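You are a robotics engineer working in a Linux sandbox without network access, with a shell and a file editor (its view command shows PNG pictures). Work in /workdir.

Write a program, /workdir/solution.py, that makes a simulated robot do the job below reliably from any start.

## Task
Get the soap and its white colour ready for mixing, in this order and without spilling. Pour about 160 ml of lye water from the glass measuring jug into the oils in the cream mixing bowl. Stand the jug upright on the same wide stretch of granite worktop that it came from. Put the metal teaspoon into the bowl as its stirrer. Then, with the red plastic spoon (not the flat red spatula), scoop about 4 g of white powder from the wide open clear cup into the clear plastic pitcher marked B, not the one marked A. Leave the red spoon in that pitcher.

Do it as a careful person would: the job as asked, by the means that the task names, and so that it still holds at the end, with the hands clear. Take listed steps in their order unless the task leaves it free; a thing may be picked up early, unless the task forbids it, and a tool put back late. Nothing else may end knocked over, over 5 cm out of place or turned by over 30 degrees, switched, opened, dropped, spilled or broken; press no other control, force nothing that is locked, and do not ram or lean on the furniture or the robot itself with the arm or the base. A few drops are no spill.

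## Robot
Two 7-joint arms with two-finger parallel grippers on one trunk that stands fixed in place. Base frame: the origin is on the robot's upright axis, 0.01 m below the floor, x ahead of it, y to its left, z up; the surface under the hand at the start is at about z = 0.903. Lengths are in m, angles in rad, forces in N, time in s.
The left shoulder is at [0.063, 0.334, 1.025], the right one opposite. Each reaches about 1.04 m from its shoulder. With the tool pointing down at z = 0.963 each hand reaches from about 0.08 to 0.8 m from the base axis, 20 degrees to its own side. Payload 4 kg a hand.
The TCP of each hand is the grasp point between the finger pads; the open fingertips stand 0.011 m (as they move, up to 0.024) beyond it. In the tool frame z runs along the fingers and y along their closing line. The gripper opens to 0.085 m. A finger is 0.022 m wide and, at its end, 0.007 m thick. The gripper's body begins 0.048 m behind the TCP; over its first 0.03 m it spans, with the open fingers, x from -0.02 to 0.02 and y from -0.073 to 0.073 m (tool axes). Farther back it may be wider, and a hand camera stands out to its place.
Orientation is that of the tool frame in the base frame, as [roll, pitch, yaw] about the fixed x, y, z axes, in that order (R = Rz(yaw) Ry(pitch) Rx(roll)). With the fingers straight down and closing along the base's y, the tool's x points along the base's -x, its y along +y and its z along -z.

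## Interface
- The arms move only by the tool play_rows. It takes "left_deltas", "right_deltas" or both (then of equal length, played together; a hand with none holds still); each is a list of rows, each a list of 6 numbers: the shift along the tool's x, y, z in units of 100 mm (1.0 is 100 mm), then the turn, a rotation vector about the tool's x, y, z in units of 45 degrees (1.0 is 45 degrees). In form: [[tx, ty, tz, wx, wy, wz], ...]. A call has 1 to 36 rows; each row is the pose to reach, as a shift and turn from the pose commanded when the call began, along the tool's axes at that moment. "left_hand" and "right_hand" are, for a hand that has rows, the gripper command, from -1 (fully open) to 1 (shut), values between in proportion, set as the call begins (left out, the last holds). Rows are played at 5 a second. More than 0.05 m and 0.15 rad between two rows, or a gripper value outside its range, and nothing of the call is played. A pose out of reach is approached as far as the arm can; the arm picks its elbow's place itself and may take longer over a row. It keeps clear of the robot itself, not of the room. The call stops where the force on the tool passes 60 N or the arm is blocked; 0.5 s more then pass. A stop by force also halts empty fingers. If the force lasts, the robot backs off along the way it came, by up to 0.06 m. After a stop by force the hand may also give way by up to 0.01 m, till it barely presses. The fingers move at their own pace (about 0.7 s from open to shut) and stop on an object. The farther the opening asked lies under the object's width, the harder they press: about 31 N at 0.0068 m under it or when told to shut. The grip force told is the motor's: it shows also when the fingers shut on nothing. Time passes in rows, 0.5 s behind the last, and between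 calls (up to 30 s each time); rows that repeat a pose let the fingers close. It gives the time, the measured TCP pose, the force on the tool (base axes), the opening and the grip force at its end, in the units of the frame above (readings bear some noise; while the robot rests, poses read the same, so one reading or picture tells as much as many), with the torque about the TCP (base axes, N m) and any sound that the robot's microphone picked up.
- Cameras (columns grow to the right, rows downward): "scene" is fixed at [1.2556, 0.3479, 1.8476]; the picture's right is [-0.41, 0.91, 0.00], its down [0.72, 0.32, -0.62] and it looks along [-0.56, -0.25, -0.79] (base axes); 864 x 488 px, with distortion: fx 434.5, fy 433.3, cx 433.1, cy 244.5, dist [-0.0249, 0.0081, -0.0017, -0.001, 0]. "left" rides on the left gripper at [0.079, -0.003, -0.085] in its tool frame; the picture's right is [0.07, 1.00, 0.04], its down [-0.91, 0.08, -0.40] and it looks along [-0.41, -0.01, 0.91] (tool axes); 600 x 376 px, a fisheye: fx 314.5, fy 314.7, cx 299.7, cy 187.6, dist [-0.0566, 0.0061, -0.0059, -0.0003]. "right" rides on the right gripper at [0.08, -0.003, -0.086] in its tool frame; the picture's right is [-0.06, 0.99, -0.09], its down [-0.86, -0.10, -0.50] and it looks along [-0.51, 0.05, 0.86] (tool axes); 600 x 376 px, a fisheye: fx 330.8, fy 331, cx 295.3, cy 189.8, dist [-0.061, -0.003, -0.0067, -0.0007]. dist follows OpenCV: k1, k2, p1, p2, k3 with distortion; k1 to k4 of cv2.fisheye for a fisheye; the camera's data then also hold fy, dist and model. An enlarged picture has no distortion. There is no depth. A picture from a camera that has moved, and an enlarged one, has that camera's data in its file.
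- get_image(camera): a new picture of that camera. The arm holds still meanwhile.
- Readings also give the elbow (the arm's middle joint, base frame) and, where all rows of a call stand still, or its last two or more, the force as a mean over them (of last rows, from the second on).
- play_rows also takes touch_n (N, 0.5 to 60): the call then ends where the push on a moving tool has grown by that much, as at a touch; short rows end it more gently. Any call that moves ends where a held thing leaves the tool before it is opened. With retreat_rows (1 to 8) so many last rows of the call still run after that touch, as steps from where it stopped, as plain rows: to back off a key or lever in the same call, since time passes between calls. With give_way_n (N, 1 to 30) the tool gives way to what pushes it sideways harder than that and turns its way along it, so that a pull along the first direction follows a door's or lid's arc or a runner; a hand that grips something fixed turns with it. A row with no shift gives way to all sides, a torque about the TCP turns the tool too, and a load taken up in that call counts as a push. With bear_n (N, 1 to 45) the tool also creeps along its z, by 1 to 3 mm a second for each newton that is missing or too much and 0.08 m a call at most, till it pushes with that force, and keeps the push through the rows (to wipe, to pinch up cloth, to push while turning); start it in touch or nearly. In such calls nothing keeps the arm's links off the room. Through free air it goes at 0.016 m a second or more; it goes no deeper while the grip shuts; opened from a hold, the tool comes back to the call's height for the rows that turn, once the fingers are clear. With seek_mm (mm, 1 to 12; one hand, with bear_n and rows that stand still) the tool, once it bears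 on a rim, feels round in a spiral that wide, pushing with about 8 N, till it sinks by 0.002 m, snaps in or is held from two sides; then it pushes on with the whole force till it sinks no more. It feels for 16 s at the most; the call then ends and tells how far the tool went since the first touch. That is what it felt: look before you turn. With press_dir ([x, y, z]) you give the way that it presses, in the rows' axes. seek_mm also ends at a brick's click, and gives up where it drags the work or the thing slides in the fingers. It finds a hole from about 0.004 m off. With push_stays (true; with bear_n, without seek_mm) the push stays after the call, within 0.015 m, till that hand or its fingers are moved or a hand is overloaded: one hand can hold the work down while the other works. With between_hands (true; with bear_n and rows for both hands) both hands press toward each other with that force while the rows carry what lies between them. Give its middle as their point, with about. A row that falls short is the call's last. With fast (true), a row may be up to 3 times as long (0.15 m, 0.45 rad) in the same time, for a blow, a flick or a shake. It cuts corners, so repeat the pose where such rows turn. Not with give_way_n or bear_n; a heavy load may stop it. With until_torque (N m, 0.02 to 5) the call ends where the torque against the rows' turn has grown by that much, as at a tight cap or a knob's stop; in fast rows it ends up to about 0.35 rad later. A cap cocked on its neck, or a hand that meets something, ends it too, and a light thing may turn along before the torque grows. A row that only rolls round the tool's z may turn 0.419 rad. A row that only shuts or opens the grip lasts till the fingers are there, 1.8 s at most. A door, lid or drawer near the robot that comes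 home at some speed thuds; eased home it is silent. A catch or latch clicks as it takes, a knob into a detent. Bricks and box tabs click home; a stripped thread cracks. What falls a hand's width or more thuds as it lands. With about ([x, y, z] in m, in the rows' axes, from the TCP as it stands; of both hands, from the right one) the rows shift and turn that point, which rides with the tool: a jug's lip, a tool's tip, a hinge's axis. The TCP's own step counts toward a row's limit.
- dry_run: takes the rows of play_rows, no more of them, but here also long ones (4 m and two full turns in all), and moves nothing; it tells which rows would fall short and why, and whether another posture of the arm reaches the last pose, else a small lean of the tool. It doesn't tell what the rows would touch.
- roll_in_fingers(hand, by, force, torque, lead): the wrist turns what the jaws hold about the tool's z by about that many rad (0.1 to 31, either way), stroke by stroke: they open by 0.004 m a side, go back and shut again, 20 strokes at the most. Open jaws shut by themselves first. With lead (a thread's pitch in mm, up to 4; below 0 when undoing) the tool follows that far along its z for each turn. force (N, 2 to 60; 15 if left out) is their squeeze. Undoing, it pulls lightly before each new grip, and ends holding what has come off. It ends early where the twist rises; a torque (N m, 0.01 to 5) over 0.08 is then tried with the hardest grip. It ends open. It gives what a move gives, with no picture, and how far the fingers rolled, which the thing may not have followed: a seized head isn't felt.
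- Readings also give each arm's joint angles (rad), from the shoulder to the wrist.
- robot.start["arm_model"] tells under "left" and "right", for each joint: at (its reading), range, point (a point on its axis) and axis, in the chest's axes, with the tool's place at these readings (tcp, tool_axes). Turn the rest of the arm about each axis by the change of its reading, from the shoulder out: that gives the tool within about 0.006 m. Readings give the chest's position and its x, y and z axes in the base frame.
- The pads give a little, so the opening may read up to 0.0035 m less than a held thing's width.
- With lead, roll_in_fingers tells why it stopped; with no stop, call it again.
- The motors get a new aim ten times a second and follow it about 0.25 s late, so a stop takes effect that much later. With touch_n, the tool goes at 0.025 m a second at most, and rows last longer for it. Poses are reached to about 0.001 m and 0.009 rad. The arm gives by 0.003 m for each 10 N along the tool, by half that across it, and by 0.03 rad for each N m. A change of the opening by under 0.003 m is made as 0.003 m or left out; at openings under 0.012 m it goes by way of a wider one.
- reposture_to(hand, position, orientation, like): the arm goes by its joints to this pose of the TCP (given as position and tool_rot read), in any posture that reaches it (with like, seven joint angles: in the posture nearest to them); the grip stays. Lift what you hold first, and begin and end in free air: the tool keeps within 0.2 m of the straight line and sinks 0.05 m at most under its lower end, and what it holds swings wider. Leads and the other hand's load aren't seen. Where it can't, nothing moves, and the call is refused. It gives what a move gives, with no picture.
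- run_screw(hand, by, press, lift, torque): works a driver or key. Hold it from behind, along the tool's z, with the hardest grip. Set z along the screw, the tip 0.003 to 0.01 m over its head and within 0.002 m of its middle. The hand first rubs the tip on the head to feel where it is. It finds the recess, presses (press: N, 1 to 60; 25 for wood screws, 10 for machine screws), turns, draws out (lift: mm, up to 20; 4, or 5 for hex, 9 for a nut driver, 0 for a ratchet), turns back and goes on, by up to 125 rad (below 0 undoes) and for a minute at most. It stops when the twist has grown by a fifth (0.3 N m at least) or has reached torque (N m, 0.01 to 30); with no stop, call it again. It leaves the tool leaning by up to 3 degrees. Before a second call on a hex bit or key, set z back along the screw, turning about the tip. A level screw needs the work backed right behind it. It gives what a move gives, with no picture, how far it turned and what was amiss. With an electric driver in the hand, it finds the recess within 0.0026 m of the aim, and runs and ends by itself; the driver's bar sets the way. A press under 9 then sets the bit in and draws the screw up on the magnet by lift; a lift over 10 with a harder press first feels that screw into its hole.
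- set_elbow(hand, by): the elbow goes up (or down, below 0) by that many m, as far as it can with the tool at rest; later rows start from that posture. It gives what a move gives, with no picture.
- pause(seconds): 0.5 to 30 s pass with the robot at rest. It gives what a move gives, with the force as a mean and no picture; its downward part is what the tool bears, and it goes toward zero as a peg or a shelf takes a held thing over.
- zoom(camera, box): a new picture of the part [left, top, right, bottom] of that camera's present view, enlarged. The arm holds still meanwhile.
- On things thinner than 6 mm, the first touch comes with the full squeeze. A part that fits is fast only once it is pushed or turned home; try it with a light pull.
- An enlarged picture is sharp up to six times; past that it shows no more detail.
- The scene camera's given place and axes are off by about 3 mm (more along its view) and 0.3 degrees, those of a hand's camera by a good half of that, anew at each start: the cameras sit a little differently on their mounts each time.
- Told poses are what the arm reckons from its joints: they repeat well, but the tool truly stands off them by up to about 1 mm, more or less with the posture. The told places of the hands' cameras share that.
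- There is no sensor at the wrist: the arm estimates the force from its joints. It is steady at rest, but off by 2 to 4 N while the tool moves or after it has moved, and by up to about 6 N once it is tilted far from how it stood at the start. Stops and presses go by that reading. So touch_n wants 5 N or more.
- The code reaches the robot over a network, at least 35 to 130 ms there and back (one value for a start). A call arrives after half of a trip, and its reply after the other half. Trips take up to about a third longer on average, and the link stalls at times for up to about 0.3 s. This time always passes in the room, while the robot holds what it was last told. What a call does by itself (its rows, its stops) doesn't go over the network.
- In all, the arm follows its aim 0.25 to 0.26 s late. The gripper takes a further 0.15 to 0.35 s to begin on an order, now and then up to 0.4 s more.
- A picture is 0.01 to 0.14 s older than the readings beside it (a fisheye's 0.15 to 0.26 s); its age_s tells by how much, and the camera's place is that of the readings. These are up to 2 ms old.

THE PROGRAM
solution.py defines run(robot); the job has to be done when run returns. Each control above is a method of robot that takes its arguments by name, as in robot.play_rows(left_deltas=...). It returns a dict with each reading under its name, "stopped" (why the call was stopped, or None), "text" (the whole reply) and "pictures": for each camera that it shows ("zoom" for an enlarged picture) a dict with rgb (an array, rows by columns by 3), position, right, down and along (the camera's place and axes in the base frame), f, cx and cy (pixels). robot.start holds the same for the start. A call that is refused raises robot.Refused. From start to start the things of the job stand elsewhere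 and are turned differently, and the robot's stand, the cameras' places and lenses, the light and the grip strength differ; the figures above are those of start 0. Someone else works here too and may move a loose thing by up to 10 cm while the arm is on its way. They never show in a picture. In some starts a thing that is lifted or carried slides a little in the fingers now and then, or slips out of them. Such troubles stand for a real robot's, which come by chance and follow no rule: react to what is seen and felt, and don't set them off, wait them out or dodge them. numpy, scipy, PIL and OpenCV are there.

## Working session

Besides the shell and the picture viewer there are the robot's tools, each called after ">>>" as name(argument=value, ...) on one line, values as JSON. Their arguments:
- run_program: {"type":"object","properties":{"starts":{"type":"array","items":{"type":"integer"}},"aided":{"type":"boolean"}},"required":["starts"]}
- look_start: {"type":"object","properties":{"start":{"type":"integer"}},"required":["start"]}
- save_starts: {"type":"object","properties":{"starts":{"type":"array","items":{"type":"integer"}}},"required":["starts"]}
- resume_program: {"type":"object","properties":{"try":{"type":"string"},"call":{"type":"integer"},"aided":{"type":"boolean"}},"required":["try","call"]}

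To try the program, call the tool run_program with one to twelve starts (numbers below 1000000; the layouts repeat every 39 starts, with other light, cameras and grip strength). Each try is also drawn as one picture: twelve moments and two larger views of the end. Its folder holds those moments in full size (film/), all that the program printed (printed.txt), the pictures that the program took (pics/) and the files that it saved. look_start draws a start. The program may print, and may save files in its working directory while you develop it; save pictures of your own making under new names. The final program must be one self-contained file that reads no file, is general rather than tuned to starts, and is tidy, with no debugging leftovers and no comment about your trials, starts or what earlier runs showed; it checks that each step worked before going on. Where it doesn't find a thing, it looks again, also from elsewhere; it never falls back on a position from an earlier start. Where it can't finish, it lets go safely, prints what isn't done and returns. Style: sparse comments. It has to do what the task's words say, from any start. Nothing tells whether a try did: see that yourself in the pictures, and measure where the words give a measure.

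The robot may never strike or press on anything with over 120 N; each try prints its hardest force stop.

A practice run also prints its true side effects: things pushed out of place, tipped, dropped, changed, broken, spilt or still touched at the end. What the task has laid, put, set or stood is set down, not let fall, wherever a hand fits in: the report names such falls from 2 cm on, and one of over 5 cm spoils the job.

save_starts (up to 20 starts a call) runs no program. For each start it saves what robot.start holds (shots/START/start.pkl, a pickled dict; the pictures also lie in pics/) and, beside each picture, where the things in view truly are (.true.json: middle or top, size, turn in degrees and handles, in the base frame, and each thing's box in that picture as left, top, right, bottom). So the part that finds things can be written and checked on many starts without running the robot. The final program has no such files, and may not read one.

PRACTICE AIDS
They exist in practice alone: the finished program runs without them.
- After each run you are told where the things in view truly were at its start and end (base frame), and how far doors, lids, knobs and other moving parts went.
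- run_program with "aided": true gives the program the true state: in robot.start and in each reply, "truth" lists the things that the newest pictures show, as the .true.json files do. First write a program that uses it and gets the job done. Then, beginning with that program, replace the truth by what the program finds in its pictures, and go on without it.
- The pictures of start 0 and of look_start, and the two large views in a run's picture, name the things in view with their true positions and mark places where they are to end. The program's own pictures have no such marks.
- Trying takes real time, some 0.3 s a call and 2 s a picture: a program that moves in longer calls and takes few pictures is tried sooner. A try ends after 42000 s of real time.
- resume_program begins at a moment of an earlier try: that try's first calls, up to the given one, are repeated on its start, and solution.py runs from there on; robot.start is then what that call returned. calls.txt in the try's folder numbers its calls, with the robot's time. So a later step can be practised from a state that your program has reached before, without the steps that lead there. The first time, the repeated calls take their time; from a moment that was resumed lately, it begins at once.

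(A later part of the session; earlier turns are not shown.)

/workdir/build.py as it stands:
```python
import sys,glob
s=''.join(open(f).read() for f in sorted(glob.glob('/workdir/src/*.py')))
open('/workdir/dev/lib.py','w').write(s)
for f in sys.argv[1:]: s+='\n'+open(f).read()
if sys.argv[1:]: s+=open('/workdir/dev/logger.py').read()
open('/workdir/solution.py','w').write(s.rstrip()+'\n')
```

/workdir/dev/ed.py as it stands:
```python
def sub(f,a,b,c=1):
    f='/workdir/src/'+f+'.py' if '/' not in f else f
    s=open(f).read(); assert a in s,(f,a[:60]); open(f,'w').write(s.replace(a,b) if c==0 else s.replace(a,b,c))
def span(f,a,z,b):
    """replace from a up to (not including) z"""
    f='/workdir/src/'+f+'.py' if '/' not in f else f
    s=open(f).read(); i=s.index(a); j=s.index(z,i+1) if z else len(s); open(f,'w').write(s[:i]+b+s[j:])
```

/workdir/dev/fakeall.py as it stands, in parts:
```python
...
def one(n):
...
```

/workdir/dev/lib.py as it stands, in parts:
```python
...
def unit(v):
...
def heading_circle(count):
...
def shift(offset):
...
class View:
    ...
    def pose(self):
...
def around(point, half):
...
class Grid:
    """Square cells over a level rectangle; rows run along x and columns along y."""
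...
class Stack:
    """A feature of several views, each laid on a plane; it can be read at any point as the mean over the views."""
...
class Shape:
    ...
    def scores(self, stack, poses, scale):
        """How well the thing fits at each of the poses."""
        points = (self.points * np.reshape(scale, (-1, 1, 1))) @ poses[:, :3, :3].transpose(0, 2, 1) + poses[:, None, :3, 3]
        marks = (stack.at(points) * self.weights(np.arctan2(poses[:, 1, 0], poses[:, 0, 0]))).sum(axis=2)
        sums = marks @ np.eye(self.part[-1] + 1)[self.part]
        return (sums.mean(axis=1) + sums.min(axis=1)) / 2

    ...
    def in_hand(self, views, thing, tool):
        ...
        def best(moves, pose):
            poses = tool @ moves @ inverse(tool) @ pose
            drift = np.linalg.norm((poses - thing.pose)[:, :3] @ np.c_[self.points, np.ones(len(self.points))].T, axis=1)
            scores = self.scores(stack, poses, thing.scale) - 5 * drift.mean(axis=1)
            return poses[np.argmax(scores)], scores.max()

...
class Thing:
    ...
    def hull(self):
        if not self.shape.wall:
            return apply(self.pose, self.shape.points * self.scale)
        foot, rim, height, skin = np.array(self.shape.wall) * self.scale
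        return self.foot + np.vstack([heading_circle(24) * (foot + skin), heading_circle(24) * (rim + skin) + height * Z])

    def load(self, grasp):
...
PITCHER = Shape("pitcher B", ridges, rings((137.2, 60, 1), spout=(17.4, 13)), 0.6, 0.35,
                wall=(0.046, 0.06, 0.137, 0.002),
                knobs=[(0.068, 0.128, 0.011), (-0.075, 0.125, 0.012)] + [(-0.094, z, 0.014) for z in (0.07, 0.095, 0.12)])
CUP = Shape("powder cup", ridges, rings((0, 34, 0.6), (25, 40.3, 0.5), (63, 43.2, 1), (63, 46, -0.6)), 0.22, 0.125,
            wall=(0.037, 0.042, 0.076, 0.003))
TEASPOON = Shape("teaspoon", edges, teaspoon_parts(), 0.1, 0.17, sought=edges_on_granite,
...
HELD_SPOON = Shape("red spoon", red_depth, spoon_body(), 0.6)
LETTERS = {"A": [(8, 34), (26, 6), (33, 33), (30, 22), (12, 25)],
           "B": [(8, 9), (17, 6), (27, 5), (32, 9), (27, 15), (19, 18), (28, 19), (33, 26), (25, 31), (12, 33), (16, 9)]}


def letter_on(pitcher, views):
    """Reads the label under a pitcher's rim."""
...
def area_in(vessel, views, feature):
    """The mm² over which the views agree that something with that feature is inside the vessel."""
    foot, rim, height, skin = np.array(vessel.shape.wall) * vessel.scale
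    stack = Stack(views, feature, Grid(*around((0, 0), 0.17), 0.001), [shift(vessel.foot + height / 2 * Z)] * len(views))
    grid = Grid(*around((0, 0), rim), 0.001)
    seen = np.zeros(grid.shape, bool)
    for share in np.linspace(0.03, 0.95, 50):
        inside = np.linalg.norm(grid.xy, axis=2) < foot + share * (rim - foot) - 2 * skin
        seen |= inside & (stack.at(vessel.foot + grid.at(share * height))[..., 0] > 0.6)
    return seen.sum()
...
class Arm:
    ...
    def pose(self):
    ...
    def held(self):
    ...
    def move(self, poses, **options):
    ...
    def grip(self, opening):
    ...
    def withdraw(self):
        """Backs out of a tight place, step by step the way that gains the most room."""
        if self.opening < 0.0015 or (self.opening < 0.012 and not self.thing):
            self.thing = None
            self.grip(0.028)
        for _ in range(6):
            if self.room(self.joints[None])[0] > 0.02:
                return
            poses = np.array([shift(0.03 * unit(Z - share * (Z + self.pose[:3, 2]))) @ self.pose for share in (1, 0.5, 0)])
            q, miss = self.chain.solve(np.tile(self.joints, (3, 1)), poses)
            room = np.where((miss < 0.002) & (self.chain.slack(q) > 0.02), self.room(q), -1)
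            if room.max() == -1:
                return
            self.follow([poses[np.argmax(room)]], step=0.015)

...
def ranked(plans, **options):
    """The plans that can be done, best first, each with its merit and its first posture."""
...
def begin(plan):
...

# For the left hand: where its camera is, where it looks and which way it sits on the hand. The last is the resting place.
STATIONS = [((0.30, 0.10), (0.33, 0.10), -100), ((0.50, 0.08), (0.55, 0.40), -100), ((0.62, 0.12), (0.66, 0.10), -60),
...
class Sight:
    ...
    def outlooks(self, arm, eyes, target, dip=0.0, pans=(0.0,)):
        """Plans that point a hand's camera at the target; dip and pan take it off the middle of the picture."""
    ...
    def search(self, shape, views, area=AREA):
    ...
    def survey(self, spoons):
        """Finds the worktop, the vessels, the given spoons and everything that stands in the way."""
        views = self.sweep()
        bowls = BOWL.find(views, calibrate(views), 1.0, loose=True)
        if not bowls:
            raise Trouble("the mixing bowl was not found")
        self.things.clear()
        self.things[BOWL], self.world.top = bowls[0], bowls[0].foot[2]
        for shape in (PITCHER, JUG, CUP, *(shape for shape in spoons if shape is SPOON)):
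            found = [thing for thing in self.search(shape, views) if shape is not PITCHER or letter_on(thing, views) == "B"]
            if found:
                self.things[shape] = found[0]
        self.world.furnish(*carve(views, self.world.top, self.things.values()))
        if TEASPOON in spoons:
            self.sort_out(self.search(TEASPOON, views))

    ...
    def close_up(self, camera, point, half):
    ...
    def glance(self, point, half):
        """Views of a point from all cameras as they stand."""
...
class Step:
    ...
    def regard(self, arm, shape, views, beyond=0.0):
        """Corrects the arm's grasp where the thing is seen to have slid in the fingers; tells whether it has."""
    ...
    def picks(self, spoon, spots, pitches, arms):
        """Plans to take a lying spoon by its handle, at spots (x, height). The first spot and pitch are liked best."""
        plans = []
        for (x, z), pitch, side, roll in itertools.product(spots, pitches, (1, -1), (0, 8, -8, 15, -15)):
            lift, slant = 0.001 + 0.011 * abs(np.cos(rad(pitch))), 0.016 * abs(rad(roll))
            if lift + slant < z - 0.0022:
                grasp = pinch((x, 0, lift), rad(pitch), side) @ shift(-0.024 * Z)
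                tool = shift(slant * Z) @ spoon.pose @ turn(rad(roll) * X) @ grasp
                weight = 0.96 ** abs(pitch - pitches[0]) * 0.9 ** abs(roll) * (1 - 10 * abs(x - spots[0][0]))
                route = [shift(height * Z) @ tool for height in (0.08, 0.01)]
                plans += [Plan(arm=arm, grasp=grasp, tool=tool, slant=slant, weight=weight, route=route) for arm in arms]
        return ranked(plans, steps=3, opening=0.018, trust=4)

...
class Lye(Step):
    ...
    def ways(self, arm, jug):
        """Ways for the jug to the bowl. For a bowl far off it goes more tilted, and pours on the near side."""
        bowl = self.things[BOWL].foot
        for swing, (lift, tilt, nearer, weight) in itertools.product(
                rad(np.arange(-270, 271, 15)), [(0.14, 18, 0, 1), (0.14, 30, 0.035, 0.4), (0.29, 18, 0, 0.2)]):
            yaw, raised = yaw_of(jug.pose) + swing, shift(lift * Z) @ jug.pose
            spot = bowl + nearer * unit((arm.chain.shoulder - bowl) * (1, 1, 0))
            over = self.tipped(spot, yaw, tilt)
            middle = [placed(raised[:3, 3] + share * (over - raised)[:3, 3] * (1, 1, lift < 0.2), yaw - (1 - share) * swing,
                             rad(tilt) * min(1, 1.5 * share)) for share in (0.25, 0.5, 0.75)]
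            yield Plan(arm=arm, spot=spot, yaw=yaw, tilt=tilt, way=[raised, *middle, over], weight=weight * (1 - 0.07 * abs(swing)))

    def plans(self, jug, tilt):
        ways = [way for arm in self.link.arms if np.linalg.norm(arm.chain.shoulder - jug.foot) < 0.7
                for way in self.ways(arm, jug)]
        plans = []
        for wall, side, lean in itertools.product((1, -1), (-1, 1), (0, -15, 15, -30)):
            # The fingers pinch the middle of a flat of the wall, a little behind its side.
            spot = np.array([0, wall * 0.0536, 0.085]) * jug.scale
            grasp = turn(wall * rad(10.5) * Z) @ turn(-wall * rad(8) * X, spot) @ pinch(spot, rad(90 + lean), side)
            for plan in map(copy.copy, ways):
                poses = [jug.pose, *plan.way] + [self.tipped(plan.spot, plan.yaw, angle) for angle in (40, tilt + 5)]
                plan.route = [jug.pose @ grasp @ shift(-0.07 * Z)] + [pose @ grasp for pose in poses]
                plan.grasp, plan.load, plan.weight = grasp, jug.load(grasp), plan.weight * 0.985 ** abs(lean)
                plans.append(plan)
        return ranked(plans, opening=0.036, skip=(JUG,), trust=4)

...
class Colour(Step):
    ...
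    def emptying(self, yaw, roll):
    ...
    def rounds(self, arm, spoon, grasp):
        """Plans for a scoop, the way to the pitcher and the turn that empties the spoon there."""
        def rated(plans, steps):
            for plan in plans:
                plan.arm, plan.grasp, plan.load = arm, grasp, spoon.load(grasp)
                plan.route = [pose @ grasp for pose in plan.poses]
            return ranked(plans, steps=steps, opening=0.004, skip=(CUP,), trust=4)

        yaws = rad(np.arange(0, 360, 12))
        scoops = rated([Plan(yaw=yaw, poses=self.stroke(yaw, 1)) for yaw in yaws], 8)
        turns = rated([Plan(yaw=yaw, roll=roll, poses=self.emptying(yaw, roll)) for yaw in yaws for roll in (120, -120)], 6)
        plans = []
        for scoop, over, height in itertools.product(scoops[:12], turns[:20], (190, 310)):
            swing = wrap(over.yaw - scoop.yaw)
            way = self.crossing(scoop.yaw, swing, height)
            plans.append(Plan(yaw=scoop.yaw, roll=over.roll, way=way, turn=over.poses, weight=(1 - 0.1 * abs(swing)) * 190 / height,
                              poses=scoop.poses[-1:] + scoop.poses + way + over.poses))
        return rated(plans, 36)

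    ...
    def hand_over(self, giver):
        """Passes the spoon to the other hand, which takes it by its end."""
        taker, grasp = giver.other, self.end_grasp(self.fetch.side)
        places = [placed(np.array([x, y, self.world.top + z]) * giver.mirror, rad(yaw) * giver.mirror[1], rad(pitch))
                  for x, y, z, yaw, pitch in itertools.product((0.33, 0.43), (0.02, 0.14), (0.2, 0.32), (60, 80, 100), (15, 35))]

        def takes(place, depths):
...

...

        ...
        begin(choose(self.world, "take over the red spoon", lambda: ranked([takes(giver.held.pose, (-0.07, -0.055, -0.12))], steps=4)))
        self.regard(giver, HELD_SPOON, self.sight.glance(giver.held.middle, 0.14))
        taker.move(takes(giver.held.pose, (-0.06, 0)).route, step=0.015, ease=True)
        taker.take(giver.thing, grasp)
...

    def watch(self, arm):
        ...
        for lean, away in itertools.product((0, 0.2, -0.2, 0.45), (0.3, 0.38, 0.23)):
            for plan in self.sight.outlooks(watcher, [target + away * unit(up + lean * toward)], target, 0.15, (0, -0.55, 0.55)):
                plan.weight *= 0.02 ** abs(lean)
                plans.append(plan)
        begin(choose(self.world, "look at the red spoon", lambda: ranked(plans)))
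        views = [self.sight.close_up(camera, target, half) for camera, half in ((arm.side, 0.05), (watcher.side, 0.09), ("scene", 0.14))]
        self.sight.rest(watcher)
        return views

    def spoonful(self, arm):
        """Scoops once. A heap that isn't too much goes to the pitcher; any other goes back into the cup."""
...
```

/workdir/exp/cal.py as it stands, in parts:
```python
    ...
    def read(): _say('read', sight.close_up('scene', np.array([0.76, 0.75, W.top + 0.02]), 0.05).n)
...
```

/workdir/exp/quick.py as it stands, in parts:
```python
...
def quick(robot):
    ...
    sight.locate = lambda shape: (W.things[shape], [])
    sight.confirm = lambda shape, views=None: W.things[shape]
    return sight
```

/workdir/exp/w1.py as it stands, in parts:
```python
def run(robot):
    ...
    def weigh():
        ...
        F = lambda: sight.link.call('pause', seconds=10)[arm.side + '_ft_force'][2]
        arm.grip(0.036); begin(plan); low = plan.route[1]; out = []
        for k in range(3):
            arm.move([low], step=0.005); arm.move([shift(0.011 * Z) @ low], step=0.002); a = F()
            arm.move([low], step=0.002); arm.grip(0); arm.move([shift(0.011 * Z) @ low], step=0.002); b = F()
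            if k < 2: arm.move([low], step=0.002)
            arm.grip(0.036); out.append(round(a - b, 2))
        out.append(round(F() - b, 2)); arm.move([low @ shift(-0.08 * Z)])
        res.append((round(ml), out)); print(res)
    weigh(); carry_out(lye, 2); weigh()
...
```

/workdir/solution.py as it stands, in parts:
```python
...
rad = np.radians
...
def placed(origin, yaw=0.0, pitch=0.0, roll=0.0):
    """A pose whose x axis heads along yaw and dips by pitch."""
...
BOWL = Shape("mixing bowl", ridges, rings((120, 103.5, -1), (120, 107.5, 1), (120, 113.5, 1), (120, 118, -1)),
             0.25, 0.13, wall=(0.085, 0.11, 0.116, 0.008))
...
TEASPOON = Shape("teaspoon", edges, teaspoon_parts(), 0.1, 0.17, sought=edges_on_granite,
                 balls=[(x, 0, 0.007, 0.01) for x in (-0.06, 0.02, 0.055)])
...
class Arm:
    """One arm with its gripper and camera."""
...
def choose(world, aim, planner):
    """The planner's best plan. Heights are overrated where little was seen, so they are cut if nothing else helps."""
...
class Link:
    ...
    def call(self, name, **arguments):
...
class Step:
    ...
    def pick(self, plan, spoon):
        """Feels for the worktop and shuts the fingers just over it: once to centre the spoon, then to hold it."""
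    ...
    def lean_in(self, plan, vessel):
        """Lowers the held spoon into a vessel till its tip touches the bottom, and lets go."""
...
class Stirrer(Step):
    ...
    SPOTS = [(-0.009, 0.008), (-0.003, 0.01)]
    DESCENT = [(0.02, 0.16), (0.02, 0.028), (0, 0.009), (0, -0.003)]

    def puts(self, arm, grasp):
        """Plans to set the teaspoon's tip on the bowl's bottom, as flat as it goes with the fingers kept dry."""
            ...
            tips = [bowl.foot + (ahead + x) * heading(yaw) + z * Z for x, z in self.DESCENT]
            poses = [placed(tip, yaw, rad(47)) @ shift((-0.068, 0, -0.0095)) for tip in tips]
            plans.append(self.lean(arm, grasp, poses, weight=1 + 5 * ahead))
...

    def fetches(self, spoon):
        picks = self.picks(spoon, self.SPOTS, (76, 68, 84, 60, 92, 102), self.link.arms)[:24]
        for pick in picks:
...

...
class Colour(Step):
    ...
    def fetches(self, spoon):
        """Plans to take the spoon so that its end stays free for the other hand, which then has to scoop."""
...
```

```bash
cd /workdir && export OPENBLAS_NUM_THREADS=1 && PYTHONPATH=dev:$PYTHONPATH python3 - <<'E'
from ed import *
sub('12_job','placed(tip, yaw, rad(47))','placed(tip, yaw, rad(40))')
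sub('12_job','(76, 68, 84, 60, 92, 102)','(66, 58, 76, 86, 100)')
sub('12_job','[(0.02, 0.16), (0.02, 0.028), (0, 0.009), (0, -0.003)]','[(0.02, 0.16), (0.02, 0.03), (0, 0.011), (0, -0.002)]')
E
cat > exp/t6.py <<'E'

def run(robot):
    sight = quick(robot); st = Stirrer(sight); W = sight.world
    spoon, bowl = W.things[TEASPOON], W.things[BOWL]
    st.pick(choose(W, "take the teaspoon", lambda: st.fetches(spoon)), spoon)
    arm = st.holder; out = ['p%.0f' % np.degrees(np.arccos(arm.grasp[0, 2])), arm.opening]
    plan = choose(W, "put", lambda: st.puts(arm, arm.grasp))
    def look():
        out.extend([(round(1000 * (t['centre'][2] - W.top)), t['tilt']) for t in sight.link.call('get_image', camera=arm.side)['truth'] if t['name'] == 'teaspoon'])
    def release(opening, back):
        out.append(arm.opening); look(); Arm.release(arm, opening, back); look()
    arm.release = release
    st.lean_in(plan, BOWL)
    print(*out)
LIMIT = 1500
E
python3 build.py exp/trace.py exp/quick.py exp/t6.py && grep -n "rad(40)" solution.py
```

```text
1513:            poses = [placed(tip, yaw, rad(40)) @ shift((-0.068, 0, -0.0095)) for tip in tips]
```

>>> run_program(starts=[3905,19538,78,83,46222,53444], aided=true)

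```text
start 3905: the program ran to its end; ended at 61 s after 24 calls; force stops 0; side effects: teaspoon was let fall 4 cm into its place; picture: runs/039_start3905/film.png
truly, at the start (base frame, m): glass measuring jug middle [0.51, -0.36, 0.943], turned -50.0 degrees; mixing bowl middle [0.606, -0.07, 0.951], turned 179.0 degrees; teaspoon middle [0.429, 0.296, 0.898], turned -121.0 degrees; plastic spoon middle [0.311, -0.339, 0.894], turned 55.0 degrees; clear powder cup middle [0.295, 0.11, 0.929], turned -89.0 degrees; plastic pitcher middle [0.631, 0.175, 0.959], turned 85.0 degrees
truly, at the end (base frame, m): glass measuring jug middle [0.51, -0.36, 0.943], turned -50.0 degrees; mixing bowl middle [0.606, -0.07, 0.951], turned 179.0 degrees; granite worktop top [0.638, -0.1, 0.891], turned 179.0 degrees; plastic spoon middle [0.311, -0.339, 0.894], turned 55.0 degrees; clear powder cup middle [0.295, 0.11, 0.929], turned -89.0 degrees; plastic pitcher middle [0.631, 0.175, 0.959], turned 85.0 degrees; menthol jar middle [0.794, -0.012, 0.932], turned 131.0 degrees; small mica pot middle [0.778, -0.164, 0.912], turned 122.0 degrees; black glove middle [0.687, -0.369, 0.901], turned -98.0 degrees; green mica pouch middle [0.95, -0.159, 0.991], turned -80.0 degrees; gold jar lid middle [0.956, 0.096, 0.897], turned -156.0 degrees; clear cup lid middle [0.885, 0.209, 0.898], turned 175.0 degrees; wooden soap mould middle [0.657, 0.341, 0.935], turned 179.0 degrees; dropper cap middle [0.953, -0.32, 0.962], turned 179.0 degrees; peppermint oil bottle middle [0.953, -0.32, 0.935], turned 179.0 degrees
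real 117 s | p66 0.0068 0.0061 (47, 40) (12, 5)

start 19538: the program ran to its end; ended at 62 s after 24 calls; force stops 0; side effects: none; picture: runs/039_start19538/film.png
truly, at the start (base frame, m): glass measuring jug middle [0.373, -0.363, 0.94], turned 74.0 degrees; mixing bowl middle [0.411, -0.037, 0.948], turned 180.0 degrees; granite worktop top [0.608, -0.004, 0.888], turned -176.0 degrees; teaspoon middle [0.233, -0.016, 0.895], turned 71.0 degrees; plastic spoon middle [0.328, 0.374, 0.891], turned -154.0 degrees; clear powder cup middle [0.267, 0.228, 0.926], turned -141.0 degrees; plastic pitcher middle [0.5, 0.219, 0.957], turned 158.0 degrees; tub lid middle [0.577, -0.311, 0.995], turned 170.0 degrees; sodium hydroxide tub middle [0.577, -0.311, 0.943], turned 170.0 degrees
truly, at the end (base frame, m): glass measuring jug middle [0.373, -0.363, 0.94], turned 74.0 degrees; mixing bowl middle [0.411, -0.037, 0.948], turned 180.0 degrees; granite worktop top [0.608, -0.004, 0.888], turned -176.0 degrees; plastic spoon middle [0.328, 0.374, 0.891], turned -154.0 degrees; clear powder cup middle [0.267, 0.228, 0.926], turned -141.0 degrees; plastic pitcher middle [0.5, 0.219, 0.957], turned 158.0 degrees; tub lid middle [0.577, -0.311, 0.995], turned 170.0 degrees; sodium hydroxide tub middle [0.577, -0.311, 0.943], turned 170.0 degrees; small mica pot middle [0.757, -0.017, 0.909], turned -131.0 degrees; black glove middle [0.733, -0.267, 0.898], turned -76.0 degrees
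truly, parts that move: top tool chest drawer slides from 0 (shut) to 466 (open) mm: 0 at the start, 0 to 0 on the way, 0 at the end
real 156 s | p66 0.0072 0.0072 (42, 34) (13, 3)

start 78: the program ran to its end; ended at 67 s after 25 calls; force stops 0; side effects: teaspoon was let fall 4 cm into its place; picture: runs/039_start78/film.png
truly, at the start (base frame, m): glass measuring jug middle [0.349, -0.441, 0.955], turned 67.0 degrees; mixing bowl middle [0.566, -0.107, 0.963], turned 175.0 degrees; teaspoon middle [0.468, 0.085, 0.91], turned -15.0 degrees; plastic spoon middle [0.189, -0.402, 0.906], turned 87.0 degrees; clear powder cup middle [0.301, 0.07, 0.941], turned -117.0 degrees; plastic pitcher middle [0.639, 0.156, 0.971], turned -163.0 degrees
truly, at the end (base frame, m): glass measuring jug middle [0.349, -0.441, 0.955], turned 67.0 degrees; mixing bowl middle [0.566, -0.107, 0.963], turned 175.0 degrees; granite worktop top [0.596, -0.139, 0.903], turned 175.0 degrees; teaspoon middle [0.564, -0.113, 0.915], turned -94.0 degrees; plastic spoon middle [0.189, -0.402, 0.906], turned 87.0 degrees; clear powder cup middle [0.301, 0.07, 0.941], turned -117.0 degrees; plastic pitcher middle [0.639, 0.156, 0.971], turned -163.0 degrees; small mica pot middle [0.733, -0.198, 0.923], turned -155.0 degrees; menthol jar middle [0.867, -0.073, 0.944], turned -143.0 degrees; green mica pouch middle [0.878, -0.199, 1.003], turned -77.0 degrees; black glove middle [0.732, -0.396, 0.912], turned -39.0 degrees; clear cup lid middle [0.859, 0.111, 0.909], turned 178.0 degrees; gold jar lid middle [0.942, -0.028, 0.908], turned -148.0 degrees; wooden soap mould middle [0.643, 0.297, 0.947], turned 171.0 degrees; dropper cap middle [0.897, -0.383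, 0.974], turned 175.0 degrees
real 105 s | p66 0.0067 0.0067 (47, 40) (12, 4)

start 83: the program ran to its end; ended at 62 s after 24 calls; force stops 0; side effects: none; picture: runs/039_start83/film.png
truly, at the start (base frame, m): glass measuring jug middle [0.51, -0.36, 0.943], turned -50.0 degrees; mixing bowl middle [0.606, -0.07, 0.951], turned 179.0 degrees; teaspoon middle [0.429, 0.296, 0.898], turned -121.0 degrees; plastic spoon middle [0.311, -0.339, 0.894], turned 55.0 degrees; clear powder cup middle [0.295, 0.11, 0.929], turned -89.0 degrees; plastic pitcher middle [0.631, 0.175, 0.959], turned 85.0 degrees
truly, at the end (base frame, m): glass measuring jug middle [0.51, -0.36, 0.943], turned -50.0 degrees; mixing bowl middle [0.606, -0.07, 0.951], turned 179.0 degrees; granite worktop top [0.638, -0.1, 0.891], turned 179.0 degrees; plastic spoon middle [0.311, -0.339, 0.894], turned 55.0 degrees; clear powder cup middle [0.295, 0.11, 0.929], turned -89.0 degrees; plastic pitcher middle [0.631, 0.175, 0.959], turned 85.0 degrees; menthol jar middle [0.794, -0.012, 0.932], turned 131.0 degrees; small mica pot middle [0.778, -0.164, 0.912], turned 122.0 degrees; black glove middle [0.687, -0.369, 0.901], turned -98.0 degrees; green mica pouch middle [0.95, -0.159, 0.991], turned -80.0 degrees; gold jar lid middle [0.956, 0.096, 0.897], turned -156.0 degrees; clear cup lid middle [0.885, 0.209, 0.898], turned 175.0 degrees; wooden soap mould middle [0.657, 0.341, 0.935], turned 179.0 degrees; dropper cap middle [0.953, -0.32, 0.962], turned 179.0 degrees; peppermint oil bottle middle [0.953, -0.32, 0.935], turned 179.0 degrees
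real 130 s | p66 0.0068 0.0068 (47, 40) (13, 13)

start 46222: the program ran to its end; ended at 61 s after 22 calls; force stops 0; side effects: teaspoon was let fall 3 cm into its place; picture: runs/039_start46222/film.png
truly, at the start (base frame, m): glass measuring jug middle [0.32, -0.237, 0.951], turned -9.0 degrees; mixing bowl middle [0.614, -0.005, 0.96], turned 173.0 degrees; teaspoon middle [0.371, 0.277, 0.906], turned -98.0 degrees; plastic spoon middle [0.246, 0.0, 0.902], turned -97.0 degrees; clear powder cup middle [0.377, 0.131, 0.938], turned -70.0 degrees; plastic pitcher middle [0.651, 0.199, 0.968], turned 9.0 degrees; kitchen roll middle [0.487, -0.341, 1.012], turned -10.0 degrees; washing-up liquid pump middle [0.502, 0.448, 1.068], slid to -0.0 (shut 0.0, open 0.013); washing-up liquid bottle middle [0.498, 0.438, 0.969], turned 158.0 degrees
truly, at the end (base frame, m): glass measuring jug middle [0.32, -0.237, 0.951], turned -9.0 degrees; mixing bowl middle [0.614, -0.005, 0.96], turned 173.0 degrees; granite worktop top [0.643, -0.039, 0.899], turned 173.0 degrees; plastic spoon middle [0.246, 0.0, 0.902], turned -97.0 degrees; clear powder cup middle [0.377, 0.131, 0.938], turned -70.0 degrees; plastic pitcher middle [0.651, 0.199, 0.968], turned 9.0 degrees; small mica pot middle [0.79, -0.14, 0.92], turned -174.0 degrees; menthol jar middle [0.848, 0.007, 0.94], turned 158.0 degrees; black glove middle [0.684, -0.315, 0.909], turned -119.0 degrees; kitchen roll middle [0.487, -0.341, 1.012], turned -10.0 degrees; clear cup lid middle [0.881, 0.202, 0.906], turned 155.0 degrees; green mica pouch middle [0.955, -0.129, 1.0], turned -129.0 degrees; gold jar lid middle [0.984, 0.162, 0.905], turned -134.0 degrees; wooden soap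 mould middle [0.718, 0.401, 0.943], turned 177.0 degrees; dropper cap middle [0.937, -0.293, 0.971], turned 173.0 degrees; peppermint oil bottle middle [0.937, -0.293, 0.944], turned 173.0 degrees
truly, parts that move: washing-up liquid pump slides from 0 (shut) to 13 (open) mm: -0 at the start, -0 to -0 on the way, -0 at the end
real 121 s | p66 0.0072 0.0072 (47, 39) (12, 4)

start 53444: the program ran to its end; ended at 60 s after 24 calls; force stops 0; side effects: none; picture: runs/039_start53444/film.png
truly, at the start (base frame, m): glass measuring jug middle [0.21, -0.131, 0.945], turned -101.0 degrees; mixing bowl middle [0.546, -0.053, 0.954], turned -180.0 degrees; teaspoon middle [0.243, 0.207, 0.901], turned 129.0 degrees; plastic spoon middle [0.228, -0.315, 0.896], turned 23.0 degrees; clear powder cup middle [0.359, 0.112, 0.932], turned -26.0 degrees; plastic pitcher middle [0.59, 0.167, 0.962], turned -48.0 degrees; wooden soap mould middle [0.587, 0.355, 0.937], turned -175.0 degrees; blue mica pouch middle [0.512, -0.404, 0.993], turned 16.0 degrees
truly, at the end (base frame, m): glass measuring jug middle [0.21, -0.131, 0.945], turned -101.0 degrees; mixing bowl middle [0.546, -0.053, 0.954], turned -180.0 degrees; teaspoon middle [0.541, -0.05, 0.906], turned 145.0 degrees; plastic spoon middle [0.228, -0.315, 0.896], turned 23.0 degrees; clear powder cup middle [0.359, 0.112, 0.932], turned -26.0 degrees; plastic pitcher middle [0.59, 0.167, 0.962], turned -48.0 degrees; small mica pot middle [0.724, -0.129, 0.914], turned -156.0 degrees; menthol jar middle [0.785, -0.044, 0.935], turned -145.0 degrees; black glove middle [0.686, -0.329, 0.903], turned -98.0 degrees; green mica pouch middle [0.871, -0.143, 0.993], turned -37.0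 degrees; gold jar lid middle [0.847, 0.037, 0.9], turned -129.0 degrees; washing-up liquid pump middle [0.839, 0.132, 1.061], slid to -0.0 (shut 0.0, open 0.013); washing-up liquid bottle middle [0.829, 0.135, 0.963], turned 74.0 degrees; blue mica pouch middle [0.512, -0.404, 0.993], turned 16.0 degrees; clear cup lid middle [0.757, 0.235, 0.9], turned 135.0 degrees; dropper cap middle [0.897, -0.295, 0.965], turned -180.0 degrees
truly, parts that move: washing-up liquid pump slides from 0 (shut) to 13 (open) mm: -0 at the start, -0 to -0 on the way, -0 at the end
real 134 s | p66 0.0064 0.0064 (47, 40) (12, 4)
```

```bash
cd /workdir && export OPENBLAS_NUM_THREADS=1
grep -h area_in runs/038_*/out.txt; for d in runs/034_*; do echo ${d: -5} $(grep -h "in_hand glass" $d/out.txt | sed 's/ t[0-9]* in_hand glass jug score//; s/ deg.*/;/; s/ mm w//; s/  */ /g'); done; cat dev/seat.py
```

```text
  #452 t933 area_in 1370 (0.5s)
  #435 t827 area_in 2020 (0.5s)
  #443 t859 area_in 2391 (0.5s)
39001 #122 0.26 d [-0.6 0.7 -0.1] [-0.1 1.3 1.5]; #129 0.26 d [-0. -0.3 -4.6] [-1.6 0.8 -0.6]; #131 0.21 d [-9.3 0.3 -2.4] [-0.3 4.9 2.5]; #136 0.26 d [-0.4 -1.4 -5.3] [-1.8 0.6 0.6]; #140 0.27 d [ 1.9 -1.2 -8.7] [-1. 0.1 0.4];
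40445 #127 0.55 d [ 1.2 0.3 -1.3] [-0.7 -0.9 1. ]; #135 0.48 d [ 1.4 -1. -6.6] [-1.1 -0.7 1.6]; #137 0.45 d [-0.5 0.9 -0.3] [ 0.4 -0.2 0.6]; #142 0.54 d [ 0.7 1.3 -0.7] [ 0.4 -0.5 1.5]; #146 0.64 d [ -1.5 1.2 -12.2] [-0.2 0.6 1.4];
41889 #119 0.37 d [ 1.2 0.8 -0. ] [ 1.1 -0.7 -1. ]; #127 0.42 d [ 1.6 -0.7 -1.5] [ 0. -0.8 0.8]; #129 0.33 d [ 0.8 1.4 -0.7] [ 1.6 -0.6 -1.2]; #134 0.45 d [ 1.7 0.2 -1.1] [ 0. -0.9 -1.2]; #138 0.44 d [ 1.1 -0.7 -1.2] [-0.4 -0.8 -0.3];
43333 #125 0.42 d [ 3.6 -1.2 -1.7] [-0.6 -2.1 0. ]; #133 0.37 d [ 2.3 0.6 -0.7] [ 0.1 -1.1 0.3]; #135 0.32 d [ 1.9 1.5 -1.1] [ 1.7 -1.3 -1.7]; #140 0.38 d [ 3.2 1.4 -0.7] [ 1.5 -1.3 0.9]; #144 0.51 d [ 0. 1.1 -6.4] [ 1.3 0. -0.7];
44778 #118 0.25 d [-1.1 -0.5 -0.7] [-0.3 1.6 1.2]; #125 0.31 d [-0. -1.1 -2.2] [-1.1 -0.4 -1.1]; #127 0.24 d [-1. 0.2 -2.1] [-0.5 -0.3 -0.1]; #132 0.31 d [-0.8 -0.4 -0.7] [-0.9 0.1 -0.7]; #136 0.31 d [ 0.3 2.9 -1.8] [ 1. 0. -0.1];
46222 #118 0.36 d [ 1.2 -4.5 -1.6] [-1.2 -0.4 0.2]; #125 0.36 d [-0.9 -2. -1.1] [-0.6 0. -0. ]; #127 0.33 d [0.9 1.9 0.2] [ 0.7 0.2 -0.4]; #132 0.36 d [-0.2 -0.9 -0.8] [-0.4 -0.1 0.6]; #136 0.34 d [ 2.4 -3.3 -0.7] [-1.2 -1.3 -0.1];
47666 #117 0.29 d [ 2.8 1.8 -0.4] [ 0.9 -0.9 0.8]; #124 0.27 d [-0.5 -2.4 -2.1] [-1.5 -0. -0.6]; #126 0.25 d [-2. -1.4 -3.2] [-1.6 0.8 0.8]; #131 0.28 d [ 4.6 -0.8 -5.6] [-0.9 -3.3 -0.6]; #135 0.24 d [ 5.7 -2.8 -3.9] [-0.6 -3.1 -0.5];
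49111 #119 0.43 d [-2.2 0.6 0.3] [0.5 1.2 0.3]; #127 0.48 d [ 0.7 1.9 -0.2] [ 0.3 -0.6 1.1]; #129 0.41 d [-0.4 1.3 0. ] [0.3 0.6 1.4]; #134 0.46 d [ 0.9 3.2 -1.1] [ 0.7 -0.7 1.1]; #138 0.46 d [-1.7 2.5 -0.3] [1.1 1.2 1.8];
50555 #115 0.57 d [ 0.8 1. -2.4] [-0.9 -0.9 0.6]; #123 0.43 d [-1. -2.3 -1.2] [-1.6 -0.2 -0.4]; #125 0.34 d [-0.8 -1.4 -0.5] [-1.2 -0.3 0.6]; #130 0.44 d [-2.1 -2.7 -0.3] [-1.6 0.2 0.9]; #134 0.57 d [ 2.2 0.3 -2.2] [-1.2 -1.5 0.5];
51999 #125 0.53 d [-2.1 -0.4 -7.7] [ 0.6 1.3 -0.4]; #133 0.41 d [ 2.9 1.4 -3. ] [ 1.2 -1.8 -0.1]; #135 0.25 d [-8.2 -1.9 -7.9] [-1.2 4.2 -1.7]; #140 0.41 d [ 2.5 3.8 -2.5] [ 1.9 -1.6 1. ]; #144 0.55 d [-0.6 -0.6 -1. ] [-0.4 0.4 -0.5];
53444 #121 0.36 d [-0.5 2. -0. ] [ 1.4 0.2 -1.7]; #129 0.33 d [ 0.9 -0.9 -1.2] [ 1. -0.4 -1.2]; #131 0.26 d [0.4 2.2 0.7] [ 2. -0.7 -0.3]; #136 0.33 d [0.9 1.3 0.2] [ 1.4 -0.6 -0.6]; #140 0.43 d [-1.4 1.9 -0. ] [1.4 0.1 0.3];
54892 #122 0.20 d [ 1. 0.1 -0.8] [ 0.5 -0.5 -0.5]; #129 0.18 d [-1.9 -1.5 -0.8] [-1.1 0.5 0.2]; #131 0.14 d [ 3.2 -1.1 -1.5] [-1.4 -1.8 -0.8]; #136 0.17 d [-1.2 -1.5 -0.2] [-1. 0. -0.3]; #140 0.20 d [ 0.8 1.6 -1. ] [ 0.9 -0.4 0.3];
import sys;sys.path.insert(0,'/workdir/dev')
from data import *
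ims=[]
for r in sys.argv[1:]:
  for n,a,res,link in events(r,'in_hand'):
    if a[0] is JUG:
      v=[v for v in a[1] if np.linalg.norm(v.eye-a[3][:3,3])<0.15][0];im=v.whole.rgb.copy()
      for t,c in ((a[2],(0,255,0)),(res,(255,0,0))):
        for p in v.project(apply(t.pose,JUG.points*t.scale))[::2]: cv2.circle(im,tuple(map(int,p)),1,c,-1)
      cv2.putText(im,str(n),(3,14),0,0.5,(255,255,0));ims.append(im)
save('a',tile(ims,3))
```

```bash
cd /workdir && cat exp/cal.py; cat dev/calview.py; for d in runs/034_*; do echo ${d: -5} $(grep -h "powder_on\|Scooped" $d/out.txt | awk '{print ($1=="Scooped")?"="$3:$4}'); done; awk 'length>120 {print FILENAME":"FNR": "length}' src/*.py
```

```text
LIMIT = 3000
def run(robot):
    sight = quick(robot); link = sight.link; W = sight.world; L, R = link.arms; st = Colour(sight)
    H = W.heights.copy(); H[ROOM.xy[..., 0] > 0.78] = 0; W.furnish(H)
    P = W.things[PITCHER].pose; gp = pinch([-0.098, 0, 0.108], rad(35), 1)
    K = placed([0.84, 0.75, W.top + 0.0195], rad(40))
    def read(): _say('read', sight.close_up('scene', np.array([0.76, 0.75, W.top + 0.02]), 0.05).n)
    route = [P @ gp @ shift(-0.08 * Z), P @ gp, shift(0.16 * Z) @ P @ gp, shift([-0.05, -0.15, 0.15]) @ K @ gp, shift(0.07 * Z) @ K @ gp, shift(0.02 * Z) @ K @ gp]
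    W.furnish(H * 0.5); L.grip(0.045); begin(ranked([Plan(arm=L, route=route)], skip=(PITCHER,), trust=4)[0]); W.furnish(H)
    L.move([P @ gp], step=0.015); L.grip(0); L.move(route[2:], ease=True); L.follow([K @ gp], step=0.006)
    L.grip(0.045); L.move([K @ gp @ shift(-0.08 * Z), shift(0.1 * Z) @ K @ gp @ shift(-0.2 * Z)]); read()
    W.things[PITCHER].pose = K
    sight.rest()
    spoon = W.things[SPOON]
    st.fetch = choose(W, 'take', lambda: st.fetches(spoon)); st.pick(st.fetch.pick, spoon); st.hand_over(st.holder)
    arm = st.holder; sight.rest(arm.other)
    rng = np.random.default_rng(int(W.top * 1e5)); total = 0
    for k in range(9):
        plan = choose(W, 'scoop', lambda: st.rounds(arm, arm.grasp)); begin(plan)
        empty = st.watch(arm); st.regard(arm, HELD_SPOON, empty)
        depth = min(1.1, rng.uniform(-0.1, 0.9) + 0.035 * total); _say('depth %.2f' % depth)
        stroke = st.stroke(plan.yaw, depth)
        arm.carry(stroke[:2], step=0.02); arm.carry(stroke[2:], step=0.008, swing=0.04, ease=True)
        full = st.watch(arm); total += powder_on(arm.held, empty, full)
        arm.carry(plan.way, step=0.025, swing=0.08, ease=True)
        sight.close_up(arm.side, arm.held.point(0.076, 0, 0.009), 0.05)
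        arm.carry(plan.turn, step=0.02, ease=True); arm.carry(plan.turn[::-1] + plan.way[-1:]); read()
        if k < 2:
            sight.rest(); t = K[:3, 3]
            for p in ranked(sight.outlooks([L], [t + [-0.04, -0.02, 0.4]], t, 0.15))[:1]:
                begin(p); _say('bottom', sight.close_up('left', t, 0.07).n)
    print('ok')
# calview.py RUN... : per scoop own view, top view, scale display
import sys;sys.path.insert(0,'/workdir/dev')
from data import *
rows=[];w=150
for run in sys.argv[1:]:
    reads=[int(l.split()[-1]) for l in open(f'/workdir/runs/{run}/out.txt') if ' read ' in l];cols=[]
    def crop(v,p,half):
        return np.uint8(v.sample(apply(frame(v.pose[:3,[1,0,2]],p),Grid(*around((0,0),half),2*half/w).at(0)[:w,:w]))[0].clip(0,255))
    def disp(link,n): return cv2.resize(link.at(n).parts[0][2].rgb,(w,w*2//3),interpolation=cv2.INTER_AREA)
    for k,(n,(sp,e,f),r,link) in enumerate(events(run,'powder_on')):
        p=sp.point(0.076,0,0.012)
        if k==0: cols.append(np.vstack([crop(v,p,0.03) for v in e]+[disp(link,reads[0])]))
        cols.append(np.vstack([crop(v,p,0.03) for v in f]+[disp(link,reads[k+1])]))
    rows.append(np.hstack(cols))
save('a',np.vstack(pad(rows)))
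39001 4.53 =4.5
40445 3.82 =3.8
41889 4.15 =4.2
43333 5.13 1.87 2.59 =4.5
44778 3.00 0.54 1.04 =4.6
46222 3.21 0.78 =4.0
47666 3.43 0.48 =3.9
49111 4.78 3.34 0.71 =4.0
50555 3.32 0.72 =4.0
51999 4.40 =4.4
53444 3.17 1.17 =4.3
54892 3.76 =3.8
src/07_things.py:100: 124
src/07_things.py:133: 121
src/07_things.py:176: 122
src/07_things.py:247: 122
src/07_things.py:257: 121
src/09_amounts.py:92: 121
src/10_arm.py:246: 123
src/11_sight.py:5: 122
src/11_sight.py:73: 124
src/12_job.py:70: 121
src/12_job.py:139: 124
src/12_job.py:141: 132
src/12_job.py:295: 124
src/12_job.py:300: 132
src/12_job.py:319: 129
src/12_job.py:325: 121
src/12_job.py:326: 130
src/12_job.py:331: 135
src/12_job.py:348: 129
src/12_job.py:352: 137
```

```bash
cd /workdir && export OPENBLAS_NUM_THREADS=1 && PYTHONPATH=dev:$PYTHONPATH python3 - <<'E'
from ed import *
sub('07_things','''        points = (self.points * np.reshape(scale, (-1, 1, 1))) @ poses[:, :3, :3].transpose(0, 2, 1) + poses[:, None, :3, 3]
''','''        points = self.points * np.reshape(scale, (-1, 1, 1))
        points = points @ poses[:, :3, :3].transpose(0, 2, 1) + poses[:, None, :3, 3]
''')
sub('07_things','''            drift = np.linalg.norm((poses - thing.pose)[:, :3] @ np.c_[self.points, np.ones(len(self.points))].T, axis=1)
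            scores = self.scores(stack, poses, thing.scale) - 5 * drift.mean(axis=1)
''','''            drift = (poses - thing.pose)[:, :3] @ np.c_[self.points, np.ones(len(self.points))].T
            scores = self.scores(stack, poses, thing.scale) - 5 * np.linalg.norm(drift, axis=1).mean(axis=1)
''')
sub('07_things','''        return self.foot + np.vstack([heading_circle(24) * (foot + skin), heading_circle(24) * (rim + skin) + height * Z])
''','''        circle = heading_circle(24)
        return self.foot + np.vstack([circle * (foot + skin), circle * (rim + skin) + height * Z])
''')
sub('07_things','''                knobs=[(0.068, 0.128, 0.011), (-0.075, 0.125, 0.012)] + [(-0.094, z, 0.014) for z in (0.07, 0.095, 0.12)])
''','''                knobs=[(0.068, 0.128, 0.011), (-0.075, 0.125, 0.012)]
                + [(-0.094, z, 0.014) for z in (0.07, 0.095, 0.12)])
''')
sub('07_things','''(25, 31), (12, 33), (16, 9)]}''','''(25, 31), (12, 33),
                 (16, 9)]}''')
sub('09_amounts','''    stack = Stack(views, feature, Grid(*around((0, 0), 0.17), 0.001), [shift(vessel.foot + height / 2 * Z)] * len(views))
''','''    planes = [shift(vessel.foot + height / 2 * Z)] * len(views)
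    stack = Stack(views, feature, Grid(*around((0, 0), 0.17), 0.001), planes)
''')
sub('10_arm','''            poses = np.array([shift(0.03 * unit(Z - share * (Z + self.pose[:3, 2]))) @ self.pose for share in (1, 0.5, 0)])
''','''            back = -self.pose[:3, 2]
            poses = np.array([shift(0.03 * unit(way)) @ self.pose for way in (back, back + Z, Z)])
''')
sub('11_sight','''# For the left hand: where its camera is, where it looks and which way it sits on the hand. The last is the resting place.''','''# For the left hand: where its camera is, where it looks and which way it sits on the hand. It rests at the last one.''')
sub('11_sight','''            found = [thing for thing in self.search(shape, views) if shape is not PITCHER or letter_on(thing, views) == "B"]
''','''            found = [thing for thing in self.search(shape, views)
                     if shape is not PITCHER or letter_on(thing, views) == "B"]
''')
sub('12_job','''                plans += [Plan(arm=arm, grasp=grasp, tool=tool, slant=slant, weight=weight, route=route) for arm in arms]
''','''                for arm in arms:
                    plans.append(Plan(arm=arm, grasp=grasp, tool=tool, slant=slant, weight=weight, route=route))
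''')
span('12_job','''            middle = [placed(raised[:3, 3] + share''','''    def plans(self, jug, tilt):''','''            stride = (over - raised)[:3, 3] * (1, 1, lift < 0.2)
            middle = [placed(raised[:3, 3] + share * stride, yaw - (1 - share) * swing, rad(tilt) * min(1, 1.5 * share))
                      for share in (0.25, 0.5, 0.75)]
            yield Plan(arm=arm, spot=spot, yaw=yaw, tilt=tilt, way=[raised, *middle, over],
                       weight=weight * (1 - 0.07 * abs(swing)))

''')
sub('12_job','''        turns = rated([Plan(yaw=yaw, roll=roll, poses=self.emptying(yaw, roll)) for yaw in yaws for roll in (120, -120)], 6)
''','''        turns = rated([Plan(yaw=yaw, roll=roll, poses=self.emptying(yaw, roll))
                       for yaw in yaws for roll in (120, -120)], 6)
''')
sub('12_job','''way=way, turn=over.poses, weight=(1 - 0.1 * abs(swing)) * 190 / height,
''','''way=way, turn=over.poses,
                              weight=(1 - 0.1 * abs(swing)) * 190 / height,
''')
span('12_job','''        places = [placed(np.array([x, y, self.world.top + z])''','''        self.regard(giver, HELD_SPOON''','''        options = itertools.product((0.33, 0.43), (0.02, 0.14), (0.2, 0.32), rad([60, 80, 100]), rad([15, 35]))
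        places = [placed(np.array([x, y, self.world.top + z]) * giver.mirror, yaw * giver.mirror[1], pitch)
                  for x, y, z, yaw, pitch in options]

        def slides(arm, tool, depths, **more):
            return Plan(arm=arm, route=[tool @ shift(z * Z) for z in depths], **more)

        def offers():
            plans = [slides(taker, place @ grasp, (-0.07, 0.02, -0.12), place=place) for place in places]
            return ranked([slides(giver, plan.place @ giver.grasp, (0, -0.06), weight=plan.merit)
                           for plan in ranked(plans, steps=4, opening=0.03, alone=True)], steps=2)

        def takes():
            return ranked([slides(taker, giver.held.pose @ grasp, (-0.07, -0.055, -0.12))], steps=4)

        begin(choose(self.world, "offer the red spoon", offers))
        taker.grip(0.03)
        begin(choose(self.world, "take over the red spoon", takes))
''')
sub('12_job','taker.move(takes(giver.held.pose, (-0.06, 0)).route, step=0.015, ease=True)','taker.move(slides(taker, giver.held.pose @ grasp, (-0.06, 0)).route, step=0.015, ease=True)')
sub('12_job','''            for plan in self.sight.outlooks(watcher, [target + away * unit(up + lean * toward)], target, 0.15, (0, -0.55, 0.55)):
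''','''            eye = target + away * unit(up + lean * toward)
            for plan in self.sight.outlooks(watcher, [eye], target, 0.15, (0, -0.55, 0.55)):
''')
sub('12_job','''        views = [self.sight.close_up(camera, target, half) for camera, half in ((arm.side, 0.05), (watcher.side, 0.09), ("scene", 0.14))]
''','''        views = [self.sight.close_up(camera, target, half)
                 for camera, half in ((arm.side, 0.05), (watcher.side, 0.09), ("scene", 0.14))]
''')
sub('/workdir/exp/quick.py','sight.confirm = lambda shape, views=None: W.things[shape]','sight.confirm = lambda shape: sight.glance(W.things[shape].middle, 0.1) if shape is PITCHER else []')
E
awk 'length>120 {print FILENAME":"FNR": "length}' src/*.py
python3 - <<'E'
s=open('/workdir/exp/cal.py').read()
s=s[:s.index('    rng = ')]+'''    out = []
    for dose in range(2):
        st.grams = 0.0
        for _ in range(8):
            if st.grams < st.AMOUNT - 0.45: st.spoonful(arm)
        read(); out.append(round(float(st.grams), 1))
    print(out)
'''
open('/workdir/exp/cal2.py','w').write(s)
E
python3 build.py exp/trace.py exp/quick.py exp/cal2.py && python3 dev/fakeall.py 034_start44778 034_start51999
```

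```text
034_start44778   
034_start51999   
```

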